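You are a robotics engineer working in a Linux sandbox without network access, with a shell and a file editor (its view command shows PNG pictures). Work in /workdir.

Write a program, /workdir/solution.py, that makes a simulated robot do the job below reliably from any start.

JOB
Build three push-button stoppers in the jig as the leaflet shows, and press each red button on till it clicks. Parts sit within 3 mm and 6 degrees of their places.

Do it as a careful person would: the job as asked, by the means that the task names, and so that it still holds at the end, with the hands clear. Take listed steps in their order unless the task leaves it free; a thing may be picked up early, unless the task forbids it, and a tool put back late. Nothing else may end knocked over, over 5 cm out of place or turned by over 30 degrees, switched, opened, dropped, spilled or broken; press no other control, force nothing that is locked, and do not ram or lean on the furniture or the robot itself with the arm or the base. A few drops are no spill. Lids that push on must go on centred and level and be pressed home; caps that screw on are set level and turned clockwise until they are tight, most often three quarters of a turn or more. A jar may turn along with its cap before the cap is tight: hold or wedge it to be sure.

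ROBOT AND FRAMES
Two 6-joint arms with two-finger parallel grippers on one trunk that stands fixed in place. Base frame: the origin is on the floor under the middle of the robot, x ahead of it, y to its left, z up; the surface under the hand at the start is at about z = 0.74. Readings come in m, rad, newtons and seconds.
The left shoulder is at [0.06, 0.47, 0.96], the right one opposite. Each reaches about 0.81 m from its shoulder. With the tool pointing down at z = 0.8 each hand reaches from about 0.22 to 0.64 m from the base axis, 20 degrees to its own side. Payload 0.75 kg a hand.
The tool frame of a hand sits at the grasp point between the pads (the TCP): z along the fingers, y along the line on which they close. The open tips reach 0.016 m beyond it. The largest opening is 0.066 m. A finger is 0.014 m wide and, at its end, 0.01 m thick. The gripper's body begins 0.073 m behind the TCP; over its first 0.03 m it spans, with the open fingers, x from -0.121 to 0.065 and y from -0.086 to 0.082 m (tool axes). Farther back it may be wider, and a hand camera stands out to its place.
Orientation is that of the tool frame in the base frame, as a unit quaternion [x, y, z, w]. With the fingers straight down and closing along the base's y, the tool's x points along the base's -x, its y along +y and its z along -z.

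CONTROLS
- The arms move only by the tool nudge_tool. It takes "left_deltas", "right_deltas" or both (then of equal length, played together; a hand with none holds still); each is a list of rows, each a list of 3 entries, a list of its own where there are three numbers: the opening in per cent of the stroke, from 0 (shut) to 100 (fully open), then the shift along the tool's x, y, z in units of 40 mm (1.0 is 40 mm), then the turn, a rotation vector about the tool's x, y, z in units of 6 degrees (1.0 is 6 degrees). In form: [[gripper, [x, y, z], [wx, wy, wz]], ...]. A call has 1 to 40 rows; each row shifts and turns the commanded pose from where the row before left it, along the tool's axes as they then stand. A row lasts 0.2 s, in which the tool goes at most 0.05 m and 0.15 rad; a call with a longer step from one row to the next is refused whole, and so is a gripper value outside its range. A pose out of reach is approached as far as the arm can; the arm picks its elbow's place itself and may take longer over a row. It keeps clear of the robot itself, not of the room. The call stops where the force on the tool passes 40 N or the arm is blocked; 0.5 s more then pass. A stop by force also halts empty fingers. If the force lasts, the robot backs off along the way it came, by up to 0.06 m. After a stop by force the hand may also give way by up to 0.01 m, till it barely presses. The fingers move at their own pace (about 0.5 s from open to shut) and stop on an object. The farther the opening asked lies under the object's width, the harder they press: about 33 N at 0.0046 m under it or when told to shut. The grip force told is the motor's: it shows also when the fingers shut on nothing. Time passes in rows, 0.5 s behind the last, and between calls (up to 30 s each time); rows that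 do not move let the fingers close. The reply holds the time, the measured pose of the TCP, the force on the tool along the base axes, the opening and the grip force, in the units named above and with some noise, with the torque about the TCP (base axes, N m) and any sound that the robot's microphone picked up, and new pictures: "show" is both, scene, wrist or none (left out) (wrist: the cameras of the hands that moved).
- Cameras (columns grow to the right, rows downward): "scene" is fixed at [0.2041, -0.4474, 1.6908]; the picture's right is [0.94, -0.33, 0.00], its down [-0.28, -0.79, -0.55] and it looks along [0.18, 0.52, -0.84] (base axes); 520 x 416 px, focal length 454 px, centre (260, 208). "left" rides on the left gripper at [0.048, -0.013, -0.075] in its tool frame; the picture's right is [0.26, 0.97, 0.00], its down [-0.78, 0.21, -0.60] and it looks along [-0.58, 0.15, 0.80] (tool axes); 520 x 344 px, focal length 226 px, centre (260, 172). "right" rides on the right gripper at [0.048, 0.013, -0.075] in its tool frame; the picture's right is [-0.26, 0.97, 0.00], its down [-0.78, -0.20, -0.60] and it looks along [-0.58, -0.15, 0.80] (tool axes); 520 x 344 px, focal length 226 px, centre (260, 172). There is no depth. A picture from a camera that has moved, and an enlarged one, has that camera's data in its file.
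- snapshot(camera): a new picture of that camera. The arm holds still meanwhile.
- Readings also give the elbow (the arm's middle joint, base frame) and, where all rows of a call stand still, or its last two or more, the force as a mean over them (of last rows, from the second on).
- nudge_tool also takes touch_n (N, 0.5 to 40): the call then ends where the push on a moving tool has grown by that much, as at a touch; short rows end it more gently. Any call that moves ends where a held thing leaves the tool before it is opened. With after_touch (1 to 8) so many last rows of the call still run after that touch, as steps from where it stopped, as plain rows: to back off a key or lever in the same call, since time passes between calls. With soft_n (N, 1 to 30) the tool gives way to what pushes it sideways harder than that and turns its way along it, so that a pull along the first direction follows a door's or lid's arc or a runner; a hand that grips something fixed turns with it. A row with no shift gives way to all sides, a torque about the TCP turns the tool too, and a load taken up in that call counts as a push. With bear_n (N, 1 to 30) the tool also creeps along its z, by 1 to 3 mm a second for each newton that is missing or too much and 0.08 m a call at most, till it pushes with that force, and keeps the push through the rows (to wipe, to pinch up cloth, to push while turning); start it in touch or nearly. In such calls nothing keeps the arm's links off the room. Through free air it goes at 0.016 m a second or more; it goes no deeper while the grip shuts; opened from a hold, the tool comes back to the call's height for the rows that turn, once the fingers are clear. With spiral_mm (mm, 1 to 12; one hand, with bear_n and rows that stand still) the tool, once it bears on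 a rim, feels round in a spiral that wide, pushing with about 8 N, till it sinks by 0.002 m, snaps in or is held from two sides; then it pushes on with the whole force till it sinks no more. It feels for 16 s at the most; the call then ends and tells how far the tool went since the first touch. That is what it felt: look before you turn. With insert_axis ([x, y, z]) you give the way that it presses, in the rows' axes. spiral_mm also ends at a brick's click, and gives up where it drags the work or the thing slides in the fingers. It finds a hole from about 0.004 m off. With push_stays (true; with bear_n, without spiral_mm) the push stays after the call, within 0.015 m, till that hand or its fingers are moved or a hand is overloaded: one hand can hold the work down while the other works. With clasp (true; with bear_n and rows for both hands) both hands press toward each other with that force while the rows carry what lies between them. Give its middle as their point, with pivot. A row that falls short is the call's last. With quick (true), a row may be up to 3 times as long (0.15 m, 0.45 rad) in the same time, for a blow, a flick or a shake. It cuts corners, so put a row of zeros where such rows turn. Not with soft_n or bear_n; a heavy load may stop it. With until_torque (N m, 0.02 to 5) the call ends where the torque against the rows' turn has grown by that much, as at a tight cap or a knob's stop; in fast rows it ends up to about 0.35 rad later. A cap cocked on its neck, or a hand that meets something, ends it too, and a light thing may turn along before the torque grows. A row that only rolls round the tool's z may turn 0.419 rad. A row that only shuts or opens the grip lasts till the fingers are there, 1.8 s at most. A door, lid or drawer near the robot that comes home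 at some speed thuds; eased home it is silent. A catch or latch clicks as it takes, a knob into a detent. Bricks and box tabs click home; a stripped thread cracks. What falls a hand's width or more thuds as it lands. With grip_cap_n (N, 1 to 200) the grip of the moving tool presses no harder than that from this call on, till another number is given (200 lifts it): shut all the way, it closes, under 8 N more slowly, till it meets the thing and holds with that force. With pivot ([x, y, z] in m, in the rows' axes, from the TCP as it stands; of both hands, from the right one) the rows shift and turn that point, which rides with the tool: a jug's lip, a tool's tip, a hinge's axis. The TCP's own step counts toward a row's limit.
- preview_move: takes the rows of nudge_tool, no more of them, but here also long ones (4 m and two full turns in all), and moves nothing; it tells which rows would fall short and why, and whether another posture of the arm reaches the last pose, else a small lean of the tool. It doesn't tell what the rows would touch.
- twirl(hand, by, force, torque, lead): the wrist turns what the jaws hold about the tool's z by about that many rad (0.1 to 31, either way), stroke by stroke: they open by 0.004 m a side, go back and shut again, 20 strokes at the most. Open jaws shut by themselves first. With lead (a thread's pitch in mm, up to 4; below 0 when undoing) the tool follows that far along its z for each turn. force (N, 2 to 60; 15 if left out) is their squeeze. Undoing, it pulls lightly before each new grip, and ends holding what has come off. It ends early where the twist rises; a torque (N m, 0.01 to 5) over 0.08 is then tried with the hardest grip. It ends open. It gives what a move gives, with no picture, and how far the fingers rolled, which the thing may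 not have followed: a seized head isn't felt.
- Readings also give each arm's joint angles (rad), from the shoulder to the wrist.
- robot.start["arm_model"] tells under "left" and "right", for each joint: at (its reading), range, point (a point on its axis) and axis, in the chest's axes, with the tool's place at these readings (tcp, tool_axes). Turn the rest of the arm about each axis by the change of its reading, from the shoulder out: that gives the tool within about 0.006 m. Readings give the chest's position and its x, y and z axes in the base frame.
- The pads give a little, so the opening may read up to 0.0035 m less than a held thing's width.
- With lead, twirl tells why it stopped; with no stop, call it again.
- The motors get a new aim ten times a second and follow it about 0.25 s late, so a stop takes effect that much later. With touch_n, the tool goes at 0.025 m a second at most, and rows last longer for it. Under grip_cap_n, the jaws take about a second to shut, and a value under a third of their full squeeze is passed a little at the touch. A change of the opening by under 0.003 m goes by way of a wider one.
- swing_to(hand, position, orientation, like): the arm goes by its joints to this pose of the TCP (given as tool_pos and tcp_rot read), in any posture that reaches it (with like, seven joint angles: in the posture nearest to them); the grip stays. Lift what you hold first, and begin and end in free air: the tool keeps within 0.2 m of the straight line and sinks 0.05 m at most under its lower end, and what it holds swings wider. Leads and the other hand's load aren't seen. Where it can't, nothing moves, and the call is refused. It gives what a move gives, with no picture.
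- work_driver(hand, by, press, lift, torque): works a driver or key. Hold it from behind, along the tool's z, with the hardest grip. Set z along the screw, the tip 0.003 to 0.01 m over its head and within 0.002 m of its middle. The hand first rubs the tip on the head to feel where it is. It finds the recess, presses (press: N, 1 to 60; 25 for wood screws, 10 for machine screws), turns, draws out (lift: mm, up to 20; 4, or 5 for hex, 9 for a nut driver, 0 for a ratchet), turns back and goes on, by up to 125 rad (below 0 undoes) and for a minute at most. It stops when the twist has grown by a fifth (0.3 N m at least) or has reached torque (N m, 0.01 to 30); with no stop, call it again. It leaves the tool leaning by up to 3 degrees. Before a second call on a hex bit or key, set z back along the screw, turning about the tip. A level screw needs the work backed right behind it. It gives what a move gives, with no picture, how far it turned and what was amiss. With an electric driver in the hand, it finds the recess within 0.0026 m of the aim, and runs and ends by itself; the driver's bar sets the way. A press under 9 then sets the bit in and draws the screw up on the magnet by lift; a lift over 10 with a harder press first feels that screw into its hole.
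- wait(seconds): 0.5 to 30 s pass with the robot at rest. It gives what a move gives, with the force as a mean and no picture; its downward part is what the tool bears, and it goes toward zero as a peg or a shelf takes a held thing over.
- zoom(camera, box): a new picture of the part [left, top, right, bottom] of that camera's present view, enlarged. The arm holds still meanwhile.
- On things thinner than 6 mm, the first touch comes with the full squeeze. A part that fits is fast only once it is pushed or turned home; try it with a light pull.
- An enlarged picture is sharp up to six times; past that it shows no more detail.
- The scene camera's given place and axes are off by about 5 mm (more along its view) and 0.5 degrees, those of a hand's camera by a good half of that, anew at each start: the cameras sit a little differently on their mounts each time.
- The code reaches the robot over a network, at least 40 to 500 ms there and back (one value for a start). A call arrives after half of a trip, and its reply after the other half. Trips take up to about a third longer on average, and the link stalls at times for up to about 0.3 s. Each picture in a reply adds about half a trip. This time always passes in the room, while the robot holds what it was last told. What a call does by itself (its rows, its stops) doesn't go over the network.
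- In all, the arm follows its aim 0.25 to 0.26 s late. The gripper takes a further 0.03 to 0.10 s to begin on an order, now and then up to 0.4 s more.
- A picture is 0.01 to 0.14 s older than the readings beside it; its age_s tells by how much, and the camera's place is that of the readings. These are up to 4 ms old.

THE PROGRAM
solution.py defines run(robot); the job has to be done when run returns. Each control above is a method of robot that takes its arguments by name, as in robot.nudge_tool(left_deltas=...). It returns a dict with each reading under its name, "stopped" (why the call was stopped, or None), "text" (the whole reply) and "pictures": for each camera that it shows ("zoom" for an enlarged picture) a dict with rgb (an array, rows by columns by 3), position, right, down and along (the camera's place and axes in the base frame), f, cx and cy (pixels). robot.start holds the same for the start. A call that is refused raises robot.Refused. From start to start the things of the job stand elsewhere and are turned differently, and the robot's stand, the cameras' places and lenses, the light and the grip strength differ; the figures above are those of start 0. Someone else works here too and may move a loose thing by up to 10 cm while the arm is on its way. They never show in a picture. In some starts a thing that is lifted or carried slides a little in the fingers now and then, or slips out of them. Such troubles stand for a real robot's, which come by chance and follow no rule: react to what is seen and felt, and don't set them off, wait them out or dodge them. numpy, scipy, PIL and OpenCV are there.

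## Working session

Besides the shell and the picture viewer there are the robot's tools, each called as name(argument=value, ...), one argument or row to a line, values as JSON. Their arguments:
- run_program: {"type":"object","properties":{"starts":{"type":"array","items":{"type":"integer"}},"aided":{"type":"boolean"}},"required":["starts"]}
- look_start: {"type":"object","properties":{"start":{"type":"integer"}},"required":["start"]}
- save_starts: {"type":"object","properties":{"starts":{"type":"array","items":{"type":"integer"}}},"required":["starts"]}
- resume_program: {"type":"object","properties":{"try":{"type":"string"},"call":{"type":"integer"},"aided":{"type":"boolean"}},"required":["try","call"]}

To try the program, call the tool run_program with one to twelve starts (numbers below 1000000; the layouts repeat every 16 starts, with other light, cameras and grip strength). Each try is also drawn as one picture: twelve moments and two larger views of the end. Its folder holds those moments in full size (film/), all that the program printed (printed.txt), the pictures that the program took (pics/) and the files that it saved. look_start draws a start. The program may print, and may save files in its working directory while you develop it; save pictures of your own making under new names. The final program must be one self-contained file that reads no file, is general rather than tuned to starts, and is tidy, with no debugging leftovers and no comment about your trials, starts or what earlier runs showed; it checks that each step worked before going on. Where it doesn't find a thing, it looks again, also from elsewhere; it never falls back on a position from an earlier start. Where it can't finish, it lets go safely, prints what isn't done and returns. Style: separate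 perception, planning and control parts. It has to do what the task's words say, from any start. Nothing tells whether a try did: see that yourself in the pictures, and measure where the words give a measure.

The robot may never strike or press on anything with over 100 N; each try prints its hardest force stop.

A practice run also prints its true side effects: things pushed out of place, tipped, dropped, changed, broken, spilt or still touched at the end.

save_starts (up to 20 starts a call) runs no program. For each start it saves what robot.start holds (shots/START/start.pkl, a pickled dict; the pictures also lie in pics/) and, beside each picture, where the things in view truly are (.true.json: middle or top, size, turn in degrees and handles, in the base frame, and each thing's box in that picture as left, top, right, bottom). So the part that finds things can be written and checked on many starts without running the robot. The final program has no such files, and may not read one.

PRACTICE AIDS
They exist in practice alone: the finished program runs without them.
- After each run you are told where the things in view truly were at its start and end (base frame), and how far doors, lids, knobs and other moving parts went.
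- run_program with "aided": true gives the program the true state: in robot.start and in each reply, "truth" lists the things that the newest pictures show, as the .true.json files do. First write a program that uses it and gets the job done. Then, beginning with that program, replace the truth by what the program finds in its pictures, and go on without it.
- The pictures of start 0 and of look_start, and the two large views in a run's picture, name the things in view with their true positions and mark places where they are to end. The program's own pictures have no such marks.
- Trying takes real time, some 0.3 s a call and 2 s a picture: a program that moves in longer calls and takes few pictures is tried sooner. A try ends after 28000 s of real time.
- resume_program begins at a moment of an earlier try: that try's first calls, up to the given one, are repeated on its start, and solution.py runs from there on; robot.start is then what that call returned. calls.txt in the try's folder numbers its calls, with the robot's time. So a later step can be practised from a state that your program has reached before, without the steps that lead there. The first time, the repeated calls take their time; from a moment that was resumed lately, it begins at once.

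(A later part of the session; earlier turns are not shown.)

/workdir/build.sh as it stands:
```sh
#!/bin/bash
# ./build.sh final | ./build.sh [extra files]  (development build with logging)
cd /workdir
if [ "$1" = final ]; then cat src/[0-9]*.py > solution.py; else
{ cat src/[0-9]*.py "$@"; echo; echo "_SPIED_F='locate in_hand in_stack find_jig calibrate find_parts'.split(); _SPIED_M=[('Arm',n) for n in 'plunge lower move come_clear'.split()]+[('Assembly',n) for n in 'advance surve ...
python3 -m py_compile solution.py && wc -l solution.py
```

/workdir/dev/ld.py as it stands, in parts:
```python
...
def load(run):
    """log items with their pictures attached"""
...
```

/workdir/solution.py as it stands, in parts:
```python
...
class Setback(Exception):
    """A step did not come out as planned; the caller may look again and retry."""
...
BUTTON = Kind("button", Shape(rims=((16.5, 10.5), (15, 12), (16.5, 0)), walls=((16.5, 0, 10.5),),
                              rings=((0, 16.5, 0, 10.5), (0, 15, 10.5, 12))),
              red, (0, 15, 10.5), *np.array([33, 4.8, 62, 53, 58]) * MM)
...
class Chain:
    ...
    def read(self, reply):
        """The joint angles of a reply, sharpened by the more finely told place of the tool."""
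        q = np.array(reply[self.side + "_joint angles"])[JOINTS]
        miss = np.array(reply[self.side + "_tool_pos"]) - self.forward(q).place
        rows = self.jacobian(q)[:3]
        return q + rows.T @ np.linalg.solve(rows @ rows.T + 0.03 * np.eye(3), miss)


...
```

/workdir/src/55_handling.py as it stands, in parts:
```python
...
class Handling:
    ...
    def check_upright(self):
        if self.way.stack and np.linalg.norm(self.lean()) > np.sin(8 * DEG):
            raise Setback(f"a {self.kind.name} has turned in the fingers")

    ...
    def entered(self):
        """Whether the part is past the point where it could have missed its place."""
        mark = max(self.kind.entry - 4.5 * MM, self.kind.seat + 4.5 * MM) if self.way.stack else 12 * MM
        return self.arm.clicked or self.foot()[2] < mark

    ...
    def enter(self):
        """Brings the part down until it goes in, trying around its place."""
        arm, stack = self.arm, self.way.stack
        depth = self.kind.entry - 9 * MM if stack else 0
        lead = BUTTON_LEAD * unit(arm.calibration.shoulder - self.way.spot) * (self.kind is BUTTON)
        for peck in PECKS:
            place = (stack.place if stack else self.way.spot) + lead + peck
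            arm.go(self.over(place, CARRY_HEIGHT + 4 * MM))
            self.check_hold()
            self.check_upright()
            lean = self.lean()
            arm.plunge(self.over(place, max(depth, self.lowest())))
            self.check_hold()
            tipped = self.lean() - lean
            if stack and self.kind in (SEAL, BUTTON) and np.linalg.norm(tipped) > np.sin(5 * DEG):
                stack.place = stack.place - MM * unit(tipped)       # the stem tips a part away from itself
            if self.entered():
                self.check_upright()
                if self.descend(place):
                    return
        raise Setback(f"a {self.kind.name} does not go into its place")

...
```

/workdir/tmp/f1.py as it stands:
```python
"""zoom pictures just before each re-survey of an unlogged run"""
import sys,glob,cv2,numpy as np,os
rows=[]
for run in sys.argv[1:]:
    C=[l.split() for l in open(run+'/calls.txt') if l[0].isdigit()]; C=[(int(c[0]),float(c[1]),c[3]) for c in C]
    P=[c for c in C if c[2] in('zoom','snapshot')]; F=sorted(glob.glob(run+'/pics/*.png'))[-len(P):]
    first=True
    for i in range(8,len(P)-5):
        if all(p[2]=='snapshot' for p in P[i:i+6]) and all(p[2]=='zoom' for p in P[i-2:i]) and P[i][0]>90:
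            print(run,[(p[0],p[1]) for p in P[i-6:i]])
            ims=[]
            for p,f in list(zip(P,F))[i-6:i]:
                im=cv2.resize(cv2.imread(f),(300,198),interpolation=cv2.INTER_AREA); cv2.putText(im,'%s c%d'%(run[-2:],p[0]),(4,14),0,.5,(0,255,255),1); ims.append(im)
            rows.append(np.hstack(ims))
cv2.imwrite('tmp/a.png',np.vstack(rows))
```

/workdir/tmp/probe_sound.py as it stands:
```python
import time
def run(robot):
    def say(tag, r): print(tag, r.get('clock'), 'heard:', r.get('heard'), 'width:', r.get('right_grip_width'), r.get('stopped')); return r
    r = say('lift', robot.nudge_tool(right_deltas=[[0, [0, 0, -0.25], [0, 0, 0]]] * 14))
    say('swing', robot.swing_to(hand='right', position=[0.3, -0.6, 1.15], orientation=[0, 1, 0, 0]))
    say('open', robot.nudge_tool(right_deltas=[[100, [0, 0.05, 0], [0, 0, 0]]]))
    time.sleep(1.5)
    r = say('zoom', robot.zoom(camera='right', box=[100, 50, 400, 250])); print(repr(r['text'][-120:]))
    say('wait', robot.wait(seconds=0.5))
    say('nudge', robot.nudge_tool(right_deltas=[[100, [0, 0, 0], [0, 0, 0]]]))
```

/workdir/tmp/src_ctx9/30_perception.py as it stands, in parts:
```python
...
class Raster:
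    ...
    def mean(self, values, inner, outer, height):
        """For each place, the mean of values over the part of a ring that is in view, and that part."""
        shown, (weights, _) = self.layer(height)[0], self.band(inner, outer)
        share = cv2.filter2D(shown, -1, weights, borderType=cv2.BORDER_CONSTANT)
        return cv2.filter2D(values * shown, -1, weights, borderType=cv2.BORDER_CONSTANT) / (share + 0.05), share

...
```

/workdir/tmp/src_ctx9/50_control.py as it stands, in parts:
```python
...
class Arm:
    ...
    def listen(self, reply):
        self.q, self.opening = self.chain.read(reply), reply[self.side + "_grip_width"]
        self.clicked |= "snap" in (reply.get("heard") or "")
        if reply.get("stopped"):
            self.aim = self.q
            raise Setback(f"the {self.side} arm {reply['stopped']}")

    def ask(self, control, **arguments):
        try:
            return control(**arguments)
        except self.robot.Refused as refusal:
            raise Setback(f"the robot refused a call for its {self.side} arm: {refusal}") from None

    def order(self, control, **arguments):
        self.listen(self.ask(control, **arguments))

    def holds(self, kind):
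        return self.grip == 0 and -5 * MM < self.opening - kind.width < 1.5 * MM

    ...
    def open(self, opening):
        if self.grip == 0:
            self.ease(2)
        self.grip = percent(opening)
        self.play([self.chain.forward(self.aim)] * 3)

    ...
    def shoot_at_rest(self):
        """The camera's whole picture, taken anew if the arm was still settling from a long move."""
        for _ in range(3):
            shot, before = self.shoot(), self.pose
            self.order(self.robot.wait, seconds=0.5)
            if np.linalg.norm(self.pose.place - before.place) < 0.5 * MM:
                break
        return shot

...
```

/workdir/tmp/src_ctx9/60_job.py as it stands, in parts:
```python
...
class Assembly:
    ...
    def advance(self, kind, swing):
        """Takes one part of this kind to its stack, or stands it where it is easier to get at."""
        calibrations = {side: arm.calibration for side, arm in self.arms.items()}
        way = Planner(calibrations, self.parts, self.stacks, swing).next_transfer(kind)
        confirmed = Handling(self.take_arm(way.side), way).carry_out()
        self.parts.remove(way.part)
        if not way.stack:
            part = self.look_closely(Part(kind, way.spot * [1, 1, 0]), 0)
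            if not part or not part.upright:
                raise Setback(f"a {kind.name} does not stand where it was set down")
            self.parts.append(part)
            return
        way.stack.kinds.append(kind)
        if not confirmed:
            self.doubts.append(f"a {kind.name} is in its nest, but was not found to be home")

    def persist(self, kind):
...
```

resume_program(
  try="044_start132",
  call=468,
)

```text
start 132: the program ran to its end; ended at 1009 s after 6 calls; force stops 0; side effects: stop spring1 on the floor; stop valve3 on the floor; stop seal3 on the floor; stop body3 on the floor; picture: runs/046_start132/film.png
truly, at the start (base frame, m): stopper valve middle [0.468, 0.397, 0.765], turned 146.0 degrees; valve seal middle [0.345, 0.375, 0.746], turned 78.0 degrees; stopper body middle [0.567, 0.15, 0.76], turned 161.0 degrees; button spring middle [0.341, -0.124, 0.751], turned 4.0 degrees; stopper valve middle [0.33, 0.459, 0.765], turned 148.0 degrees; valve seal middle [0.466, 0.481, 0.746], turned -170.0 degrees; stopper body middle [0.296, 0.251, 0.76], turned -79.0 degrees; button spring middle [0.498, 0.104, 0.751], turned 30.0 degrees; stopper valve middle [0.296, 0.043, 0.765], turned 53.0 degrees; valve seal middle [0.306, 0.118, 0.746], turned 24.0 degrees; stopper body middle [0.524, -0.082, 0.76], turned 151.0 degrees; button spring middle [0.296, -0.101, 0.751], turned -128.0 degrees; push button middle [0.543, 0.033, 0.746], turned 128.0 degrees; push button middle [0.482, 0.21, 0.746], turned -53.0 degrees; push button middle [0.406, -0.08, 0.746], turned 5.0 degrees
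truly, at the end (base frame, m): stopper body middle [0.39, 0.225, 0.781], turned 156.0 degrees; stopper body middle [0.39, 0.141, 0.781], turned -81.0 degrees; stopper body middle [0.297, -0.599, 0.027], turned 118.0 degrees; push button middle [0.543, 0.033, 0.746], turned 128.0 degrees; push button middle [0.39, 0.225, 0.804], turned -58.0 degrees; push button middle [0.297, -0.599, 0.05], turned -42.0 degrees; ribbed pressure screw middle [0.325, 0.715, 0.753], turned -90.0 degrees; blue handled key middle [0.54, 0.695, 0.779], turned 0.0 degrees; screw base middle [0.37, 0.84, 0.758], turned -90.0 degrees; silvered liner middle [0.54, 0.83, 0.829], turned 90.0 degrees
lift 1000.7 heard: None width: 0.0313 None
swing 1003.4 heard: None width: 0.0313 None
open 1004.4 heard: thud width: 0.0656 None
zoom None heard: None width: None None
'1.72 times; it has an f, cx and cy of its own'
wait 1007.7 heard: None width: 0.0656 None
nudge 1008.8 heard: None width: 0.0656 None
```

```bash
cd /workdir && cp solution.py tmp/probe_sound.py && ./build.sh final && cmp solution.py tmp/final_044.py && echo restored
```

```text
1579 solution.py
restored
```

```bash
cd /workdir; python3 tmp/f1.py runs/044_start128 runs/044_start132 runs/044_start123; for s in 128 132; do awk '{printf "%s:%s ",$1,substr($4,1,4)}' runs/044_start$s/calls.txt | grep -o '\([0-9]*:[a-z]* \)\{14\}\([0-9]*:snap [0-9]*:nudg \)\{4\}' | grep zoom | tail -1; done
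```

```text
runs/044_start128 [(375, 742.7), (381, 757.6), (386, 765.0), (390, 772.0), (393, 775.4), (400, 796.3)]
runs/044_start132 [(275, 588.3), (280, 595.6), (284, 602.2), (287, 605.8), (295, 616.1), (299, 630.6)]
runs/044_start123 [(237, 482.4), (240, 485.5), (248, 494.3), (251, 503.8), (254, 509.8), (257, 519.5)]
397:nudg 398:nudg 399:swin 400:zoom 401:nudg 402:nudg 403:nudg 404:nudg 405:nudg 406:nudg 407:nudg 408:nudg 409:swin 410:nudg 411:snap 412:nudg 413:snap 414:nudg 415:snap 416:nudg 417:snap 418:nudg 
296:nudg 297:nudg 298:swin 299:zoom 300:nudg 301:nudg 302:nudg 303:nudg 304:nudg 305:nudg 306:nudg 307:nudg 308:swin 309:nudg 310:snap 311:nudg 312:snap 313:nudg 314:snap 315:nudg 316:snap 317:nudg 
```

View /workdir/tmp/a.png

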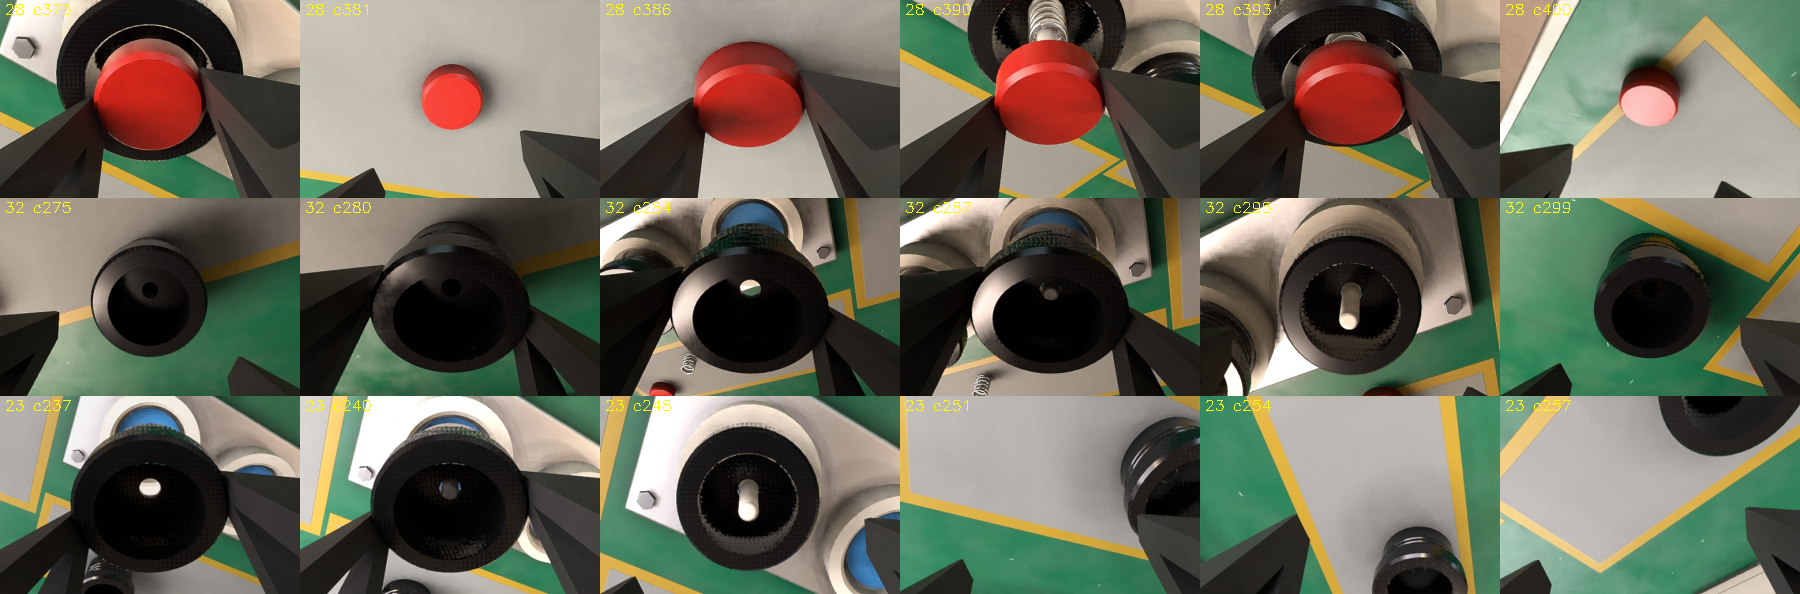

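```bash
cd /workdir && python3 - <<'E'
def sub(p,a,b):
    s=open(p).read(); assert s.count(a)==1,(p,a); open(p,'w').write(s.replace(a,b))
p='src/50_control.py'
sub(p,'''        self.clicked |= "snap" in (reply.get("heard") or "")
        if reply.get("stopped"):''','''        if reply.get("stopped"):''')
sub(p,'''            return control(**arguments)
        except self.robot.Refused as refusal:
            raise Setback(f"the robot refused a call for its {self.side} arm: {refusal}") from None
''','''            reply = control(**arguments)
        except self.robot.Refused as refusal:
            raise Setback(f"the robot refused a call for its {self.side} arm: {refusal}") from None
        self.clicked |= "snap" in (reply.get("heard") or "")
        return reply
''')
sub(p,'''    def holds(self, kind):''','''    def pause(self):
        """Reads the joints anew after a moment at rest."""
        self.order(self.robot.wait, seconds=0.5)

    def holds(self, kind):''')
sub(p,'''            self.order(self.robot.wait, seconds=0.5)
            if np.linalg''','''            self.pause()
            if np.linalg''')
p='src/55_handling.py'
sub(p,'''            if self.entered():
                self.check_upright()
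''','''            if not self.entered():
                arm.pause()                 # under the arm's push it may have slipped in meanwhile
            if self.entered():
                self.check_upright()
''')
p='src/60_job.py'
sub(p,'''            self.doubts.append(f"a {kind.name} is in its nest, but was not found to be home")
''','''            sign = "heard to click" if kind is BUTTON else "seen on its seat"
            self.doubts.append(f"a {kind.name} is in its nest, but was not {sign}")
''')
E
./build.sh final && diff solution.py tmp/final_044.py; python3 tmp/unused.py; awk 'length>120{print FILENAME": "FNR}' solution.py; cp solution.py tmp/final_047.py
```

```text
1587 solution.py
1051a1052
>         self.clicked |= "snap" in (reply.get("heard") or "")
1058c1059
<             reply = control(**arguments)
---
>             return control(**arguments)
1061,1062d1061
<         self.clicked |= "snap" in (reply.get("heard") or "")
<         return reply
1067,1070d1065
<     def pause(self):
<         """Reads the joints anew after a moment at rest."""
<         self.order(self.robot.wait, seconds=0.5)
< 
1191c1186
<             self.pause()
---
>             self.order(self.robot.wait, seconds=0.5)
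1333,1334d1327
<             if not self.entered():
<                 arm.pause()                 # under the arm's push it may have slipped in meanwhile
1543,1544c1536
<             sign = "heard to click" if kind is BUTTON else "seen on its seat"
<             self.doubts.append(f"a {kind.name} is in its nest, but was not {sign}")
---
>             self.doubts.append(f"a {kind.name} is in its nest, but was not found to be home")
unused arg black b
unused def run
```

run_program(
  starts=[133,134,135,136,137,138,139,140,141,142],
)

```text
start 133: the program ran to its end; ended at 920 s after 484 calls; force stops 0; side effects: none; picture: runs/047_start133/film.png
truly, at the start (base frame, m): stopper valve middle [0.379, 0.394, 0.765], turned 59.0 degrees; valve seal middle [0.304, 0.271, 0.746], turned -29.0 degrees; stopper body middle [0.302, 0.137, 0.76], turned -74.0 degrees; button spring middle [0.344, -0.23, 0.751], turned 162.0 degrees; stopper valve middle [0.406, 0.292, 0.765], turned -106.0 degrees; valve seal middle [0.458, 0.448, 0.746], turned -72.0 degrees; stopper body middle [0.509, 0.082, 0.76], turned -156.0 degrees; button spring middle [0.629, -0.085, 0.751], turned 160.0 degrees; stopper valve middle [0.596, 0.501, 0.765], turned -175.0 degrees; valve seal middle [0.672, 0.26, 0.746], turned -169.0 degrees; stopper body middle [0.553, -0.067, 0.76], turned -177.0 degrees; button spring middle [0.442, -0.195, 0.751], turned -9.0 degrees; push button middle [0.329, -0.151, 0.746], turned -159.0 degrees; push button middle [0.393, -0.127, 0.746], turned -174.0 degrees; push button middle [0.315, 0.061, 0.746], turned 83.0 degrees
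truly, at the end (base frame, m): stopper body middle [0.389, 0.09, 0.781], turned -86.0 degrees; stopper body middle [0.39, 0.175, 0.781], turned -156.0 degrees; button spring middle [0.389, 0.089, 0.786], turned 44.0 degrees; push button middle [0.389, 0.09, 0.804], turned -133.0 degrees; push button middle [0.391, 0.175, 0.804], turned 56.0 degrees; ribbed pressure screw middle [0.325, 0.665, 0.753], turned -90.0 degrees; blue handled key middle [0.54, 0.645, 0.779], turned 0.0 degrees; screw base middle [0.37, 0.79, 0.758], turned -90.0 degrees; silvered liner middle [0.54, 0.78, 0.829], turned 90.0 degrees
Setback: there is no seal in the fingers.
All three stoppers are built and clicked.

start 134: the program ran to its end; ended at 751 s after 420 calls; force stops 0; side effects: none; picture: runs/047_start134/film.png
truly, at the start (base frame, m): stopper valve middle [0.423, 0.26, 0.765], turned -169.0 degrees; valve seal middle [0.468, 0.187, 0.746], turned 84.0 degrees; stopper body middle [0.551, 0.039, 0.76], turned 84.0 degrees; button spring middle [0.617, -0.225, 0.751], turned 176.0 degrees; stopper valve middle [0.34, 0.158, 0.765], turned -149.0 degrees; valve seal middle [0.345, -0.026, 0.746], turned -59.0 degrees; stopper body middle [0.565, -0.055, 0.76], turned -130.0 degrees; button spring middle [0.562, -0.301, 0.751], turned 14.0 degrees; stopper valve middle [0.441, 0.346, 0.765], turned -70.0 degrees; valve seal middle [0.591, 0.138, 0.746], turned -45.0 degrees; stopper body middle [0.583, -0.16, 0.76], turned 7.0 degrees; button spring middle [0.468, -0.252, 0.751], turned -69.0 degrees; push button middle [0.502, -0.177, 0.746], turned 27.0 degrees; push button middle [0.41, -0.313, 0.746], turned 161.0 degrees; push button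 middle [0.376, -0.14, 0.746], turned 155.0 degrees
truly, at the end (base frame, m): valve seal middle [0.44, 0.075, 0.764], turned 72.0 degrees; stopper body middle [0.44, 0.075, 0.781], turned 79.0 degrees; button spring middle [0.44, 0.074, 0.786], turned -155.0 degrees; stopper body middle [0.439, -0.096, 0.781], turned -126.0 degrees; stopper valve middle [0.44, 0.075, 0.779], turned -98.0 degrees; valve seal middle [0.44, -0.009, 0.764], turned -81.0 degrees; stopper body middle [0.439, -0.009, 0.781], turned 29.0 degrees; push button middle [0.44, -0.009, 0.804], turned 89.0 degrees; push button middle [0.44, -0.096, 0.804], turned -178.0 degrees; push button middle [0.44, 0.075, 0.804], turned -154.0 degrees; ribbed pressure screw middle [0.375, 0.565, 0.753], turned -90.0 degrees; screw base middle [0.42, 0.69, 0.758], turned -90.0 degrees; blue handled key middle [0.59, 0.545, 0.779], turned 0.0 degrees; silvered liner middle [0.59, 0.68, 0.829], turned 90.0 degrees
All three stoppers are built and clicked.

start 135: the program ran to its end; ended at 1113 s after 553 calls; force stops 0; side effects: none; picture: runs/047_start135/film.png
truly, at the start (base frame, m): stopper valve middle [0.609, -0.069, 0.765], turned -98.0 degrees; valve seal middle [0.307, 0.2, 0.746], turned 70.0 degrees; stopper body middle [0.493, -0.102, 0.76], turned -73.0 degrees; button spring middle [0.492, -0.167, 0.751], turned 7.0 degrees; stopper valve middle [0.341, 0.117, 0.765], turned -83.0 degrees; valve seal middle [0.419, 0.198, 0.746], turned 75.0 degrees; stopper body middle [0.311, -0.186, 0.76], turned -85.0 degrees; button spring middle [0.546, -0.213, 0.751], turned 172.0 degrees; stopper valve middle [0.291, -0.01, 0.765], turned -134.0 degrees; valve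 seal middle [0.6, 0.2, 0.746], turned 27.0 degrees; stopper body middle [0.481, -0.391, 0.76], turned -133.0 degrees; button spring middle [0.583, -0.496, 0.751], turned 159.0 degrees; push button middle [0.593, -0.174, 0.746], turned 82.0 degrees; push button middle [0.319, -0.452, 0.746], turned -152.0 degrees; push button middle [0.286, -0.312, 0.746], turned 158.0 degrees
truly, at the end (base frame, m): stopper body middle [0.39, -0.16, 0.781], turned -69.0 degrees; button spring middle [0.391, -0.073, 0.786], turned 22.0 degrees; valve seal middle [0.39, -0.246, 0.764], turned 21.0 degrees; stopper body middle [0.39, -0.246, 0.781], turned -70.0 degrees; valve seal middle [0.391, -0.075, 0.764], turned 2.0 degrees; stopper body middle [0.39, -0.075, 0.781], turned -92.0 degrees; push button middle [0.39, -0.074, 0.804], turned 103.0 degrees; push button middle [0.39, -0.246, 0.804], turned -121.0 degrees; push button middle [0.391, -0.16, 0.804], turned 166.0 degrees; screw base middle [0.37, 0.54, 0.758], turned -90.0 degrees; ribbed pressure screw middle [0.325, 0.415, 0.753], turned -90.0 degrees; silvered liner middle [0.54, 0.53, 0.829], turned 90.0 degrees; parts block middle [0.302, 0.73, 0.746], turned -90.0 degrees; blue handled key middle [0.54, 0.395, 0.779], turned 0.0 degrees
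Setback: a seal has turned in the fingers.
All three stoppers are built and clicked.

start 136: the program ran to its end; ended at 1071 s after 479 calls; force stops 0; side effects: none; picture: runs/047_start136/film.png
truly, at the start (base frame, m): stopper valve middle [0.299, 0.336, 0.765], turned -7.0 degrees; valve seal middle [0.543, 0.416, 0.746], turned -176.0 degrees; stopper body middle [0.272, 0.14, 0.76], turned 150.0 degrees; button spring middle [0.312, 0.037, 0.751], turned 153.0 degrees; stopper valve middle [0.455, 0.241, 0.765], turned 17.0 degrees; valve seal middle [0.494, 0.009, 0.746], turned 49.0 degrees; stopper body middle [0.597, -0.145, 0.76], turned -12.0 degrees; button spring middle [0.28, -0.262, 0.751], turned 179.0 degrees; stopper valve middle [0.487, 0.099, 0.765], turned -102.0 degrees; valve seal middle [0.453, 0.309, 0.746], turned 84.0 degrees; stopper body middle [0.585, 0.032, 0.76], turned 179.0 degrees; button spring middle [0.579, -0.025, 0.751], turned 164.0 degrees; push button middle [0.386, -0.327, 0.746], turned -42.0 degrees; push button middle [0.343, -0.171, 0.746], turned -71.0 degrees; push button middle [0.546, -0.259, 0.746], turned -101.0 degrees
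truly, at the end (base frame, m): valve seal middle [0.39, 0.04, 0.764], turned 137.0 degrees; stopper body middle [0.39, 0.125, 0.781], turned 147.0 degrees; stopper body middle [0.39, 0.04, 0.781], turned 11.0 degrees; stopper valve middle [0.39, 0.125, 0.779], turned -110.0 degrees; stopper body middle [0.39, -0.045, 0.781], turned 162.0 degrees; button spring middle [0.389, 0.125, 0.786], turned -176.0 degrees; push button middle [0.39, -0.044, 0.804], turned -14.0 degrees; push button middle [0.39, 0.04, 0.804], turned -62.0 degrees; push button middle [0.39, 0.125, 0.804], turned -94.0 degrees; ribbed pressure screw middle [0.325, 0.615, 0.753], turned -90.0 degrees; blue handled key middle [0.54, 0.595, 0.779], turned 0.0 degrees; screw base middle [0.37, 0.74, 0.758], turned -90.0 degrees; silvered liner middle [0.54, 0.73, 0.829], turned 90.0 degrees
Setback: there is no seal in the fingers.
All three stoppers are built and clicked.

start 137: the program ran to its end; ended at 981 s after 488 calls; force stops 0; side effects: none; picture: runs/047_start137/film.png
truly, at the start (base frame, m): stopper valve middle [0.478, 0.144, 0.765], turned -2.0 degrees; valve seal middle [0.54, 0.254, 0.746], turned -32.0 degrees; stopper body middle [0.584, -0.245, 0.76], turned 99.0 degrees; button spring middle [0.359, 0.001, 0.751], turned -14.0 degrees; stopper valve middle [0.377, 0.126, 0.765], turned -27.0 degrees; valve seal middle [0.455, 0.259, 0.746], turned -10.0 degrees; stopper body middle [0.55, 0.094, 0.76], turned 92.0 degrees; button spring middle [0.611, -0.069, 0.751], turned 162.0 degrees; stopper valve middle [0.534, -0.088, 0.765], turned 102.0 degrees; valve seal middle [0.372, 0.268, 0.746], turned 51.0 degrees; stopper body middle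 [0.39, -0.251, 0.76], turned 5.0 degrees; button spring middle [0.449, -0.256, 0.751], turned 79.0 degrees; push button middle [0.35, -0.329, 0.746], turned -164.0 degrees; push button middle [0.409, -0.417, 0.746], turned 39.0 degrees; push button middle [0.603, -0.125, 0.746], turned 106.0 degrees; ribbed pressure screw middle [0.375, 0.515, 0.753], turned -90.0 degrees
truly, at the end (base frame, m): valve seal middle [0.44, -0.06, 0.764], turned -77.0 degrees; stopper body middle [0.44, -0.06, 0.781], turned 124.0 degrees; stopper body middle [0.439, 0.025, 0.781], turned 81.0 degrees; button spring middle [0.439, 0.025, 0.786], turned 180.0 degrees; stopper body middle [0.441, -0.146, 0.781], turned 18.0 degrees; push button middle [0.441, -0.06, 0.804], turned -143.0 degrees; push button middle [0.441, -0.145, 0.804], turned 72.0 degrees; push button middle [0.44, 0.025, 0.804], turned 128.0 degrees; ribbed pressure screw middle [0.375, 0.515, 0.753], turned -90.0 degrees; screw base middle [0.42, 0.64, 0.758], turned -90.0 degrees; silvered liner middle [0.59, 0.63, 0.829], turned 90.0 degrees; blue handled key middle [0.59, 0.495, 0.779], turned 0.0 degrees; parts block middle [0.352, 0.83, 0.746], turned -90.0 degrees
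Setback: a valve is not where it was.
All three stoppers are built and clicked.

start 138: the program ran to its end; ended at 853 s after 427 calls; force stops 0; side effects: none; picture: runs/047_start138/film.png
truly, at the start (base frame, m): stopper valve middle [0.341, 0.061, 0.765], turned -159.0 degrees; valve seal middle [0.529, 0.181, 0.746], turned 81.0 degrees; stopper body middle [0.568, 0.056, 0.76], turned 98.0 degrees; button spring middle [0.487, -0.272, 0.751], turned -69.0 degrees; stopper valve middle [0.444, 0.187, 0.765], turned -99.0 degrees; valve seal middle [0.343, -0.019, 0.746], turned 166.0 degrees; stopper body middle [0.633, 0.203, 0.76], turned 48.0 degrees; button spring middle [0.333, -0.181, 0.751], turned 178.0 degrees; stopper valve middle [0.486, 0.368, 0.765], turned -110.0 degrees; valve seal middle [0.344, 0.212, 0.746], turned -91.0 degrees; stopper body middle [0.535, -0.172, 0.76], turned 64.0 degrees; button spring middle [0.62, -0.133, 0.751], turned -136.0 degrees; push button middle [0.562, -0.09, 0.746], turned 85.0 degrees; push button middle [0.458, -0.364, 0.746], turned 7.0 degrees; push button middle [0.414, -0.205, 0.746], turned 35.0 degrees; ribbed pressure screw middle [0.375, 0.565, 0.753], turned -90.0 degrees
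truly, at the end (base frame, m): valve seal middle [0.44, -0.01, 0.764], turned 61.0 degrees; stopper body middle [0.439, 0.075, 0.781], turned 90.0 degrees; stopper body middle [0.441, -0.01, 0.781], turned 21.0 degrees; stopper valve middle [0.439, 0.075, 0.779], turned -142.0 degrees; stopper body middle [0.439, -0.094, 0.781], turned 76.0 degrees; button spring middle [0.44, 0.075, 0.786], turned -115.0 degrees; push button middle [0.439, 0.075, 0.804], turned 88.0 degrees; push button middle [0.44, -0.094, 0.804], turned 37.0 degrees; push button middle [0.441, -0.01, 0.804], turned 49.0 degrees; ribbed pressure screw middle [0.375, 0.565, 0.753], turned -90.0 degrees; screw base middle [0.42, 0.69, 0.758], turned -90.0 degrees; blue handled key middle [0.59, 0.545, 0.779], turned 0.0 degrees; silvered liner middle [0.59, 0.68, 0.829], turned 90.0 degrees
All three stoppers are built and clicked.

start 139: the program ran to its end; ended at 902 s after 474 calls; force stops 0; side effects: none; picture: runs/047_start139/film.png
truly, at the start (base frame, m): stopper valve middle [0.541, 0.138, 0.765], turned 98.0 degrees; valve seal middle [0.446, 0.271, 0.746], turned -103.0 degrees; stopper body middle [0.64, 0.105, 0.76], turned -45.0 degrees; button spring middle [0.375, -0.257, 0.751], turned 173.0 degrees; stopper valve middle [0.333, -0.041, 0.765], turned -99.0 degrees; valve seal middle [0.356, 0.216, 0.746], turned -44.0 degrees; stopper body middle [0.607, -0.315, 0.76], turned 146.0 degrees; button spring middle [0.362, -0.114, 0.751], turned -172.0 degrees; stopper valve middle [0.588, 0.221, 0.765], turned 26.0 degrees; valve seal middle [0.515, -0.033, 0.746], turned 36.0 degrees; stopper body middle [0.586, -0.123, 0.76], turned -34.0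 degrees; button spring middle [0.418, -0.35, 0.751], turned 169.0 degrees; push button middle [0.423, -0.258, 0.746], turned -37.0 degrees; push button middle [0.342, -0.207, 0.746], turned 122.0 degrees; push button middle [0.348, -0.365, 0.746], turned -105.0 degrees
truly, at the end (base frame, m): stopper body middle [0.439, 0.026, 0.781], turned -65.0 degrees; stopper body middle [0.439, -0.061, 0.781], turned 178.0 degrees; stopper body middle [0.44, -0.145, 0.781], turned -27.0 degrees; push button middle [0.439, 0.025, 0.804], turned -18.0 degrees; push button middle [0.441, -0.145, 0.804], turned 120.0 degrees; push button middle [0.439, -0.06, 0.804], turned -78.0 degrees; ribbed pressure screw middle [0.375, 0.515, 0.753], turned -90.0 degrees; screw base middle [0.42, 0.64, 0.758], turned -90.0 degrees; silvered liner middle [0.59, 0.63, 0.829], turned 90.0 degrees; blue handled key middle [0.59, 0.495, 0.779], turned 0.0 degrees; parts block middle [0.352, 0.83, 0.746], turned -90.0 degrees
Setback: a seal is not where it was.
All three stoppers are built and clicked.

start 140: the program ran to its end; ended at 916 s after 487 calls; force stops 0; side effects: none; picture: runs/047_start140/film.png
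truly, at the start (base frame, m): stopper valve middle [0.335, 0.158, 0.765], turned 62.0 degrees; valve seal middle [0.376, 0.361, 0.746], turned -42.0 degrees; stopper body middle [0.481, 0.254, 0.76], turned 124.0 degrees; button spring middle [0.544, -0.076, 0.751], turned 87.0 degrees; stopper valve middle [0.31, 0.062, 0.765], turned -63.0 degrees; valve seal middle [0.436, 0.139, 0.746], turned -19.0 degrees; stopper body middle [0.514, 0.04, 0.76], turned 107.0 degrees; button spring middle [0.286, -0.146, 0.751], turned -155.0 degrees; stopper valve middle [0.533, 0.132, 0.765], turned 4.0 degrees; valve seal middle [0.252, 0.338, 0.746], turned -148.0 degrees; stopper body middle [0.547, -0.254, 0.76], turned 1.0 degrees; button spring middle [0.397, -0.327, 0.751], turned -68.0 degrees; push button middle [0.583, -0.414, 0.746], turned -132.0 degrees; push button middle [0.521, -0.129, 0.746], turned 18.0 degrees; push button middle [0.449, -0.24, 0.746], turned -135.0 degrees
truly, at the end (base frame, m): stopper body middle [0.389, 0.024, 0.781], turned 97.0 degrees; stopper body middle [0.39, -0.061, 0.781], turned 91.0 degrees; stopper body middle [0.39, -0.145, 0.781], turned 21.0 degrees; push button middle [0.391, -0.145, 0.804], turned -94.0 degrees; push button middle [0.39, 0.025, 0.804], turned 37.0 degrees; push button middle [0.39, -0.06, 0.804], turned -144.0 degrees; ribbed pressure screw middle [0.325, 0.515, 0.753], turned -90.0 degrees; screw base middle [0.37, 0.64, 0.758], turned -90.0 degrees; silvered liner middle [0.54, 0.63, 0.829], turned 90.0 degrees; blue handled key middle [0.54, 0.495, 0.779], turned 0.0 degrees; parts block middle [0.302, 0.83, 0.746], turned -90.0 degrees
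Setback: there is no seal in the fingers.
All three stoppers are built and clicked.

start 141: the program ran to its end; ended at 715 s after 416 calls; force stops 0; side effects: none; picture: runs/047_start141/film.png
truly, at the start (base frame, m): stopper valve middle [0.421, 0.362, 0.765], turned -53.0 degrees; valve seal middle [0.402, 0.286, 0.746], turned 0.0 degrees; stopper body middle [0.51, 0.058, 0.76], turned -33.0 degrees; button spring middle [0.459, -0.169, 0.751], turned -173.0 degrees; stopper valve middle [0.351, 0.195, 0.765], turned 163.0 degrees; valve seal middle [0.293, 0.107, 0.746], turned 140.0 degrees; stopper body middle [0.336, -0.286, 0.76], turned 59.0 degrees; button spring middle [0.509, -0.185, 0.751], turned 51.0 degrees; stopper valve middle [0.279, 0.191, 0.765], turned -84.0 degrees; valve seal middle [0.483, -0.035, 0.746], turned -83.0 degrees; stopper body middle [0.297, -0.124, 0.76], turned 51.0 degrees; button spring middle [0.475, -0.305, 0.751], turned -43.0 degrees; push button middle [0.291, 0.028, 0.746], turned 119.0 degrees; push button middle [0.422, -0.258, 0.746], turned 6.0 degrees; push button middle [0.596, -0.32, 0.746], turned 1.0 degrees
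truly, at the end (base frame, m): stopper valve middle [0.39, -0.145, 0.779], turned 176.0 degrees; stopper body middle [0.39, 0.025, 0.781], turned -43.0 degrees; stopper body middle [0.391, -0.06, 0.781], turned 76.0 degrees; stopper body middle [0.39, -0.145, 0.781], turned 58.0 degrees; push button middle [0.39, 0.025, 0.804], turned 113.0 degrees; push button middle [0.39, -0.145, 0.804], turned 34.0 degrees; screw base middle [0.37, 0.64, 0.758], turned -90.0 degrees; silvered liner middle [0.54, 0.63, 0.829], turned 90.0 degrees; blue handled key middle [0.54, 0.495, 0.779], turned 0.0 degrees
All three stoppers are built and clicked.

start 142: the program ran to its end; ended at 770 s after 434 calls; force stops 0; side effects: none; picture: runs/047_start142/film.png
truly, at the start (base frame, m): stopper valve middle [0.274, 0.46, 0.765], turned 149.0 degrees; valve seal middle [0.54, 0.277, 0.746], turned 22.0 degrees; stopper body middle [0.314, 0.252, 0.76], turned -138.0 degrees; button spring middle [0.504, -0.087, 0.751], turned 104.0 degrees; stopper valve middle [0.314, 0.548, 0.765], turned 151.0 degrees; valve seal middle [0.492, 0.59, 0.746], turned -128.0 degrees; stopper body middle [0.477, 0.389, 0.76], turned -81.0 degrees; button spring middle [0.298, -0.147, 0.751], turned 60.0 degrees; stopper valve middle [0.541, 0.194, 0.765], turned -137.0 degrees; valve seal middle [0.44, 0.479, 0.746], turned -115.0 degrees; stopper body middle [0.633, 0.342, 0.76], turned 168.0 degrees; button spring middle [0.359, -0.106, 0.751], turned 1.0 degrees; push button middle [0.324, -0.045, 0.746], turned -29.0 degrees; push button middle [0.53, 0.032, 0.746], turned 64.0 degrees; push button middle [0.265, 0.118, 0.746], turned 158.0 degrees; ribbed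 pressure screw middle [0.325, 0.715, 0.753], turned -90.0 degrees
truly, at the end (base frame, m): valve seal middle [0.39, 0.141, 0.764], turned 1.0 degrees; stopper body middle [0.39, 0.141, 0.781], turned -140.0 degrees; button spring middle [0.39, 0.054, 0.786], turned 122.0 degrees; stopper valve middle [0.391, 0.055, 0.779], turned 83.0 degrees; valve seal middle [0.39, 0.055, 0.764], turned 166.0 degrees; stopper body middle [0.39, 0.055, 0.781], turned -123.0 degrees; valve seal middle [0.39, 0.225, 0.764], turned -152.0 degrees; stopper body middle [0.39, 0.225, 0.781], turned 146.0 degrees; push button middle [0.391, 0.14, 0.804], turned -10.0 degrees; push button middle [0.391, 0.055, 0.804], turned 56.0 degrees; push button middle [0.391, 0.225, 0.804], turned 165.0 degrees; ribbed pressure screw middle [0.325, 0.715, 0.753], turned -90.0 degrees; blue handled key middle [0.54, 0.695, 0.779], turned 0.0 degrees; screw base middle [0.37, 0.84, 0.758], turned -90.0 degrees; silvered liner middle [0.54, 0.83, 0.829], turned 90.0 degrees
All three stoppers are built and clicked.
```

```bash
cd /workdir; python3 tmp/f1.py runs/047_start133 runs/047_start135 runs/047_start136 runs/047_start140; for s in 133 136 140; do awk '{printf "%s:%s ",$1,substr($4,1,4)}' runs/047_start$s/calls.txt | grep -o '\([0-9]*:[a-z]* \)\{14\}\([0-9]*:snap [0-9]*:nudg \)\{4\}' | grep zoom | tail -1; done
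python3 - <<'E'
import cv2,glob,numpy as np
rows=[]
for n in (133,141):
    r='runs/047_start%d'%n; F=sorted(glob.glob(r+'/film/*.png')); P=sorted(glob.glob(r+'/pics/*.png'))
    rows.append(np.hstack([cv2.resize(cv2.imread(f),(450,int(450*.8))) for f in F[-2:]+P[-2:]]))
cv2.imwrite('tmp/b.png',np.vstack(rows))
E
```

```text
runs/047_start133 [(154, 330.8), (159, 337.2), (163, 343.6), (166, 346.5), (174, 355.3), (177, 362.0)]
runs/047_start135 [(189, 458.5), (194, 465.8), (198, 473.2), (201, 476.7), (206, 485.4), (209, 490.1)]
runs/047_start136 [(166, 431.6), (171, 439.1), (175, 445.7), (178, 449.2), (186, 459.5), (189, 469.7)]
runs/047_start140 [(204, 446.1), (209, 452.7), (213, 459.5), (216, 463.2), (221, 469.5), (225, 482.3)]
174:zoom 175:nudg 176:swin 177:zoom 178:nudg 179:nudg 180:nudg 181:nudg 182:nudg 183:nudg 184:nudg 185:nudg 186:swin 187:nudg 188:snap 189:nudg 190:snap 191:nudg 192:snap 193:nudg 194:snap 195:nudg 
186:zoom 187:nudg 188:swin 189:zoom 190:nudg 191:nudg 192:nudg 193:nudg 194:nudg 195:nudg 196:nudg 197:nudg 198:swin 199:nudg 200:snap 201:nudg 202:snap 203:nudg 204:snap 205:nudg 206:snap 207:nudg 
222:nudg 223:nudg 224:swin 225:zoom 226:nudg 227:nudg 228:nudg 229:nudg 230:nudg 231:nudg 232:nudg 233:nudg 234:swin 235:nudg 236:snap 237:nudg 238:snap 239:nudg 240:snap 241:nudg 242:snap 243:nudg 
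```

View /workdir/tmp/b.png

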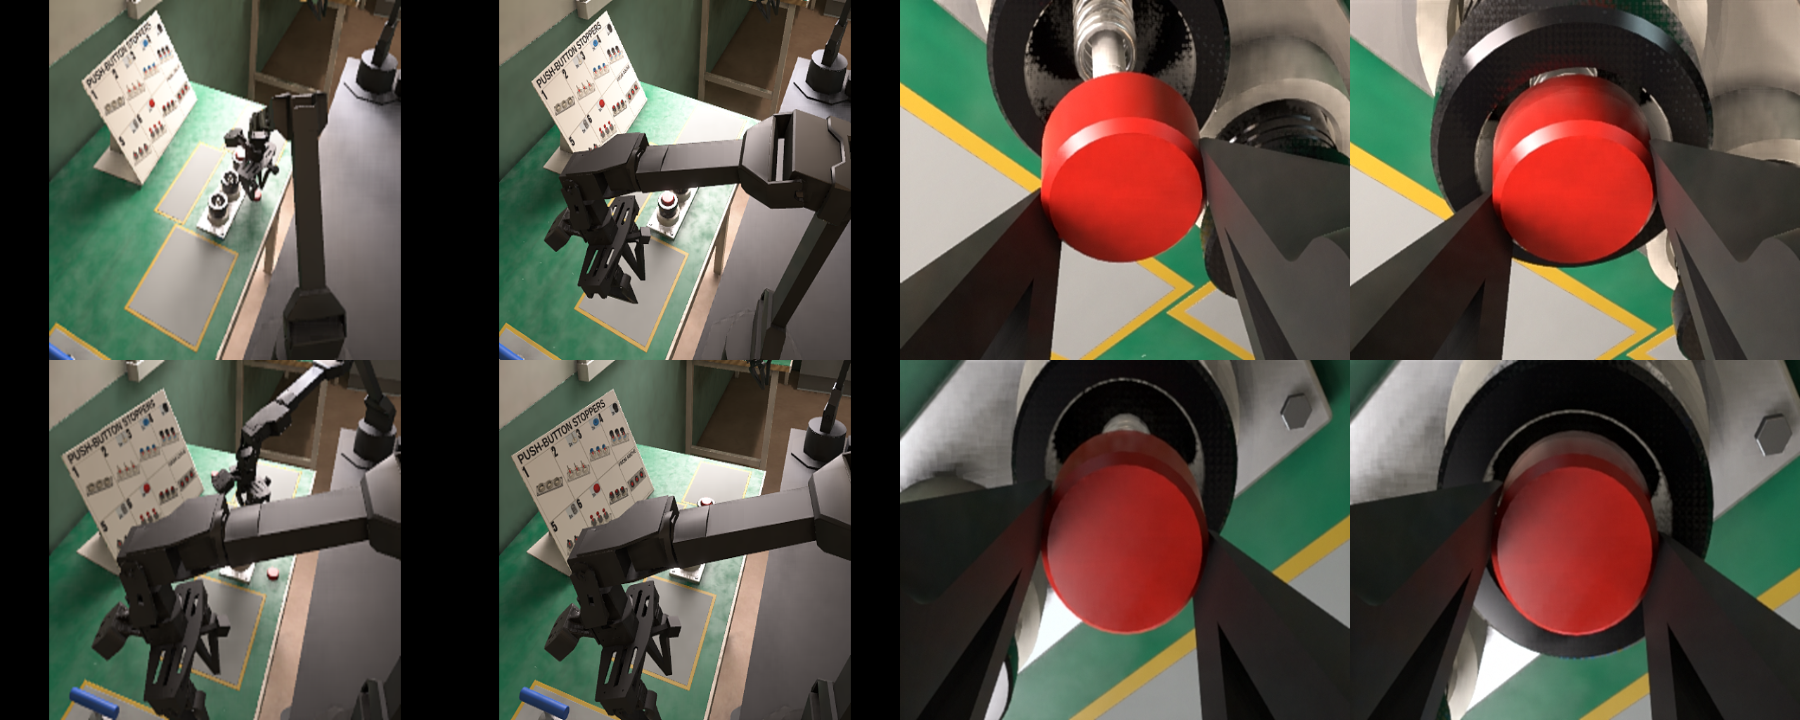

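View /workdir/tmp/a.png

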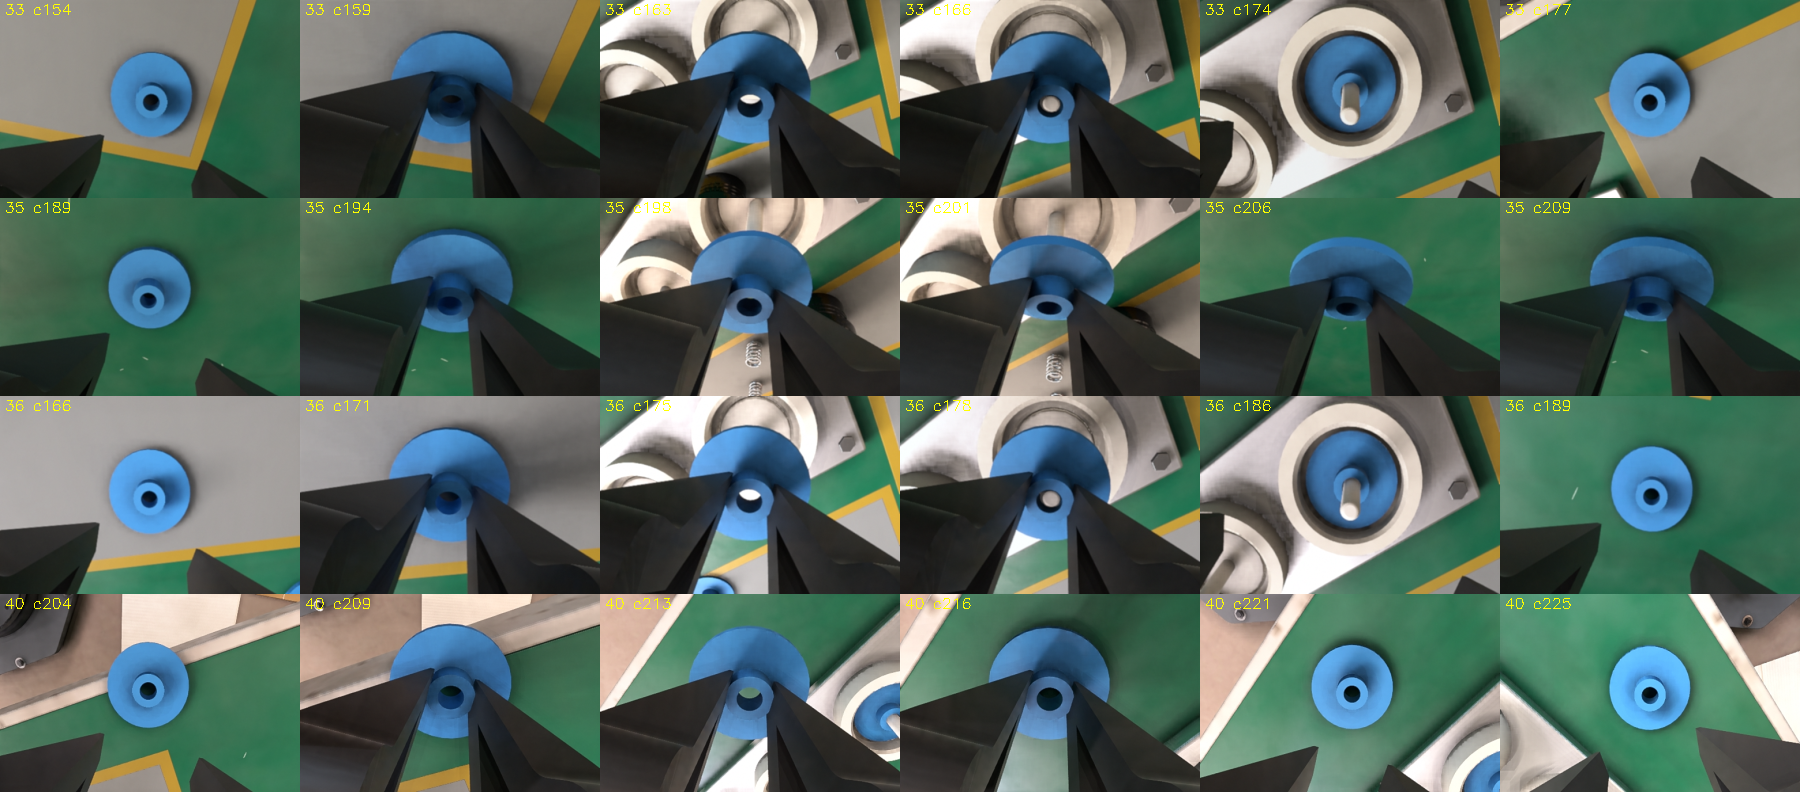

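```bash
cd /workdir && tail -1 runs/047_start133/calls.txt runs/047_start141/calls.txt 2>/dev/null || for s in 133 141; do tail -n1 runs/047_start$s/calls.txt; done
python3 - <<'E'
import glob,json,numpy as np
for n,c0 in ((133,177),(136,189),(140,225)):
    run='runs/047_start%d'%n
    C=[l.split() for l in open(run+'/calls.txt') if l[0].isdigit()]; P=[(int(c[0]),c[3]) for c in C if c[3] in('zoom','snapshot')]
    F=dict(zip([p[0] for p in P],sorted(glob.glob(run+'/pics/*.png'))[-len(P):]))
    import cv2
    out=[]
    for c,k in P:
        if k=='zoom' and c0<=c<c0+110:
            j=json.load(open(F[c][:-3]+'json')); im=cv2.imread(F[c]).astype(int); m=(im[...,0]-im[...,2]>60)&(im[...,0]>im[...,1])
            if m.sum()>8000 and j['position'][2]>.86 and j['f']<600:
                v,u=np.nonzero(m); d=np.array(j['along'])+np.array(j['right'])*(u.mean()-j['cx'])/j['f']+np.array(j['down'])*(v.mean()-j['cy'])/j['f']
                p=np.array(j['position']); out.append((c,(p+d*(.745-p[2])/d[2])[:2].round(3).tolist()))
    print(n,out)
E
cat > solution.py <<'E'
def run(robot):
    robot.swing_to(hand='left', position=[0.12, 0.72, 1.05], orientation=[0, 1, 0, 0])
    robot.snapshot(camera='scene')
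E
```

```text
484 920.4 s nudge_tool
416 715.2 s nudge_tool
133 [(177, [0.299, 0.277]), (225, [0.335, 0.304]), (234, [0.41, 0.071]), (237, [0.4, 0.077]), (248, [0.664, 0.261]), (257, [0.417, -0.053]), (260, [0.403, -0.025])]
136 [(189, [0.537, 0.411]), (241, [0.584, 0.371]), (250, [0.402, 0.01]), (253, [0.392, 0.023]), (264, [0.483, 0.006]), (273, [0.41, -0.089]), (276, [0.399, -0.073])]
140 [(225, [0.29, -0.003]), (273, [0.302, 0.043]), (282, [0.409, -0.122]), (285, [0.402, -0.138])]
```

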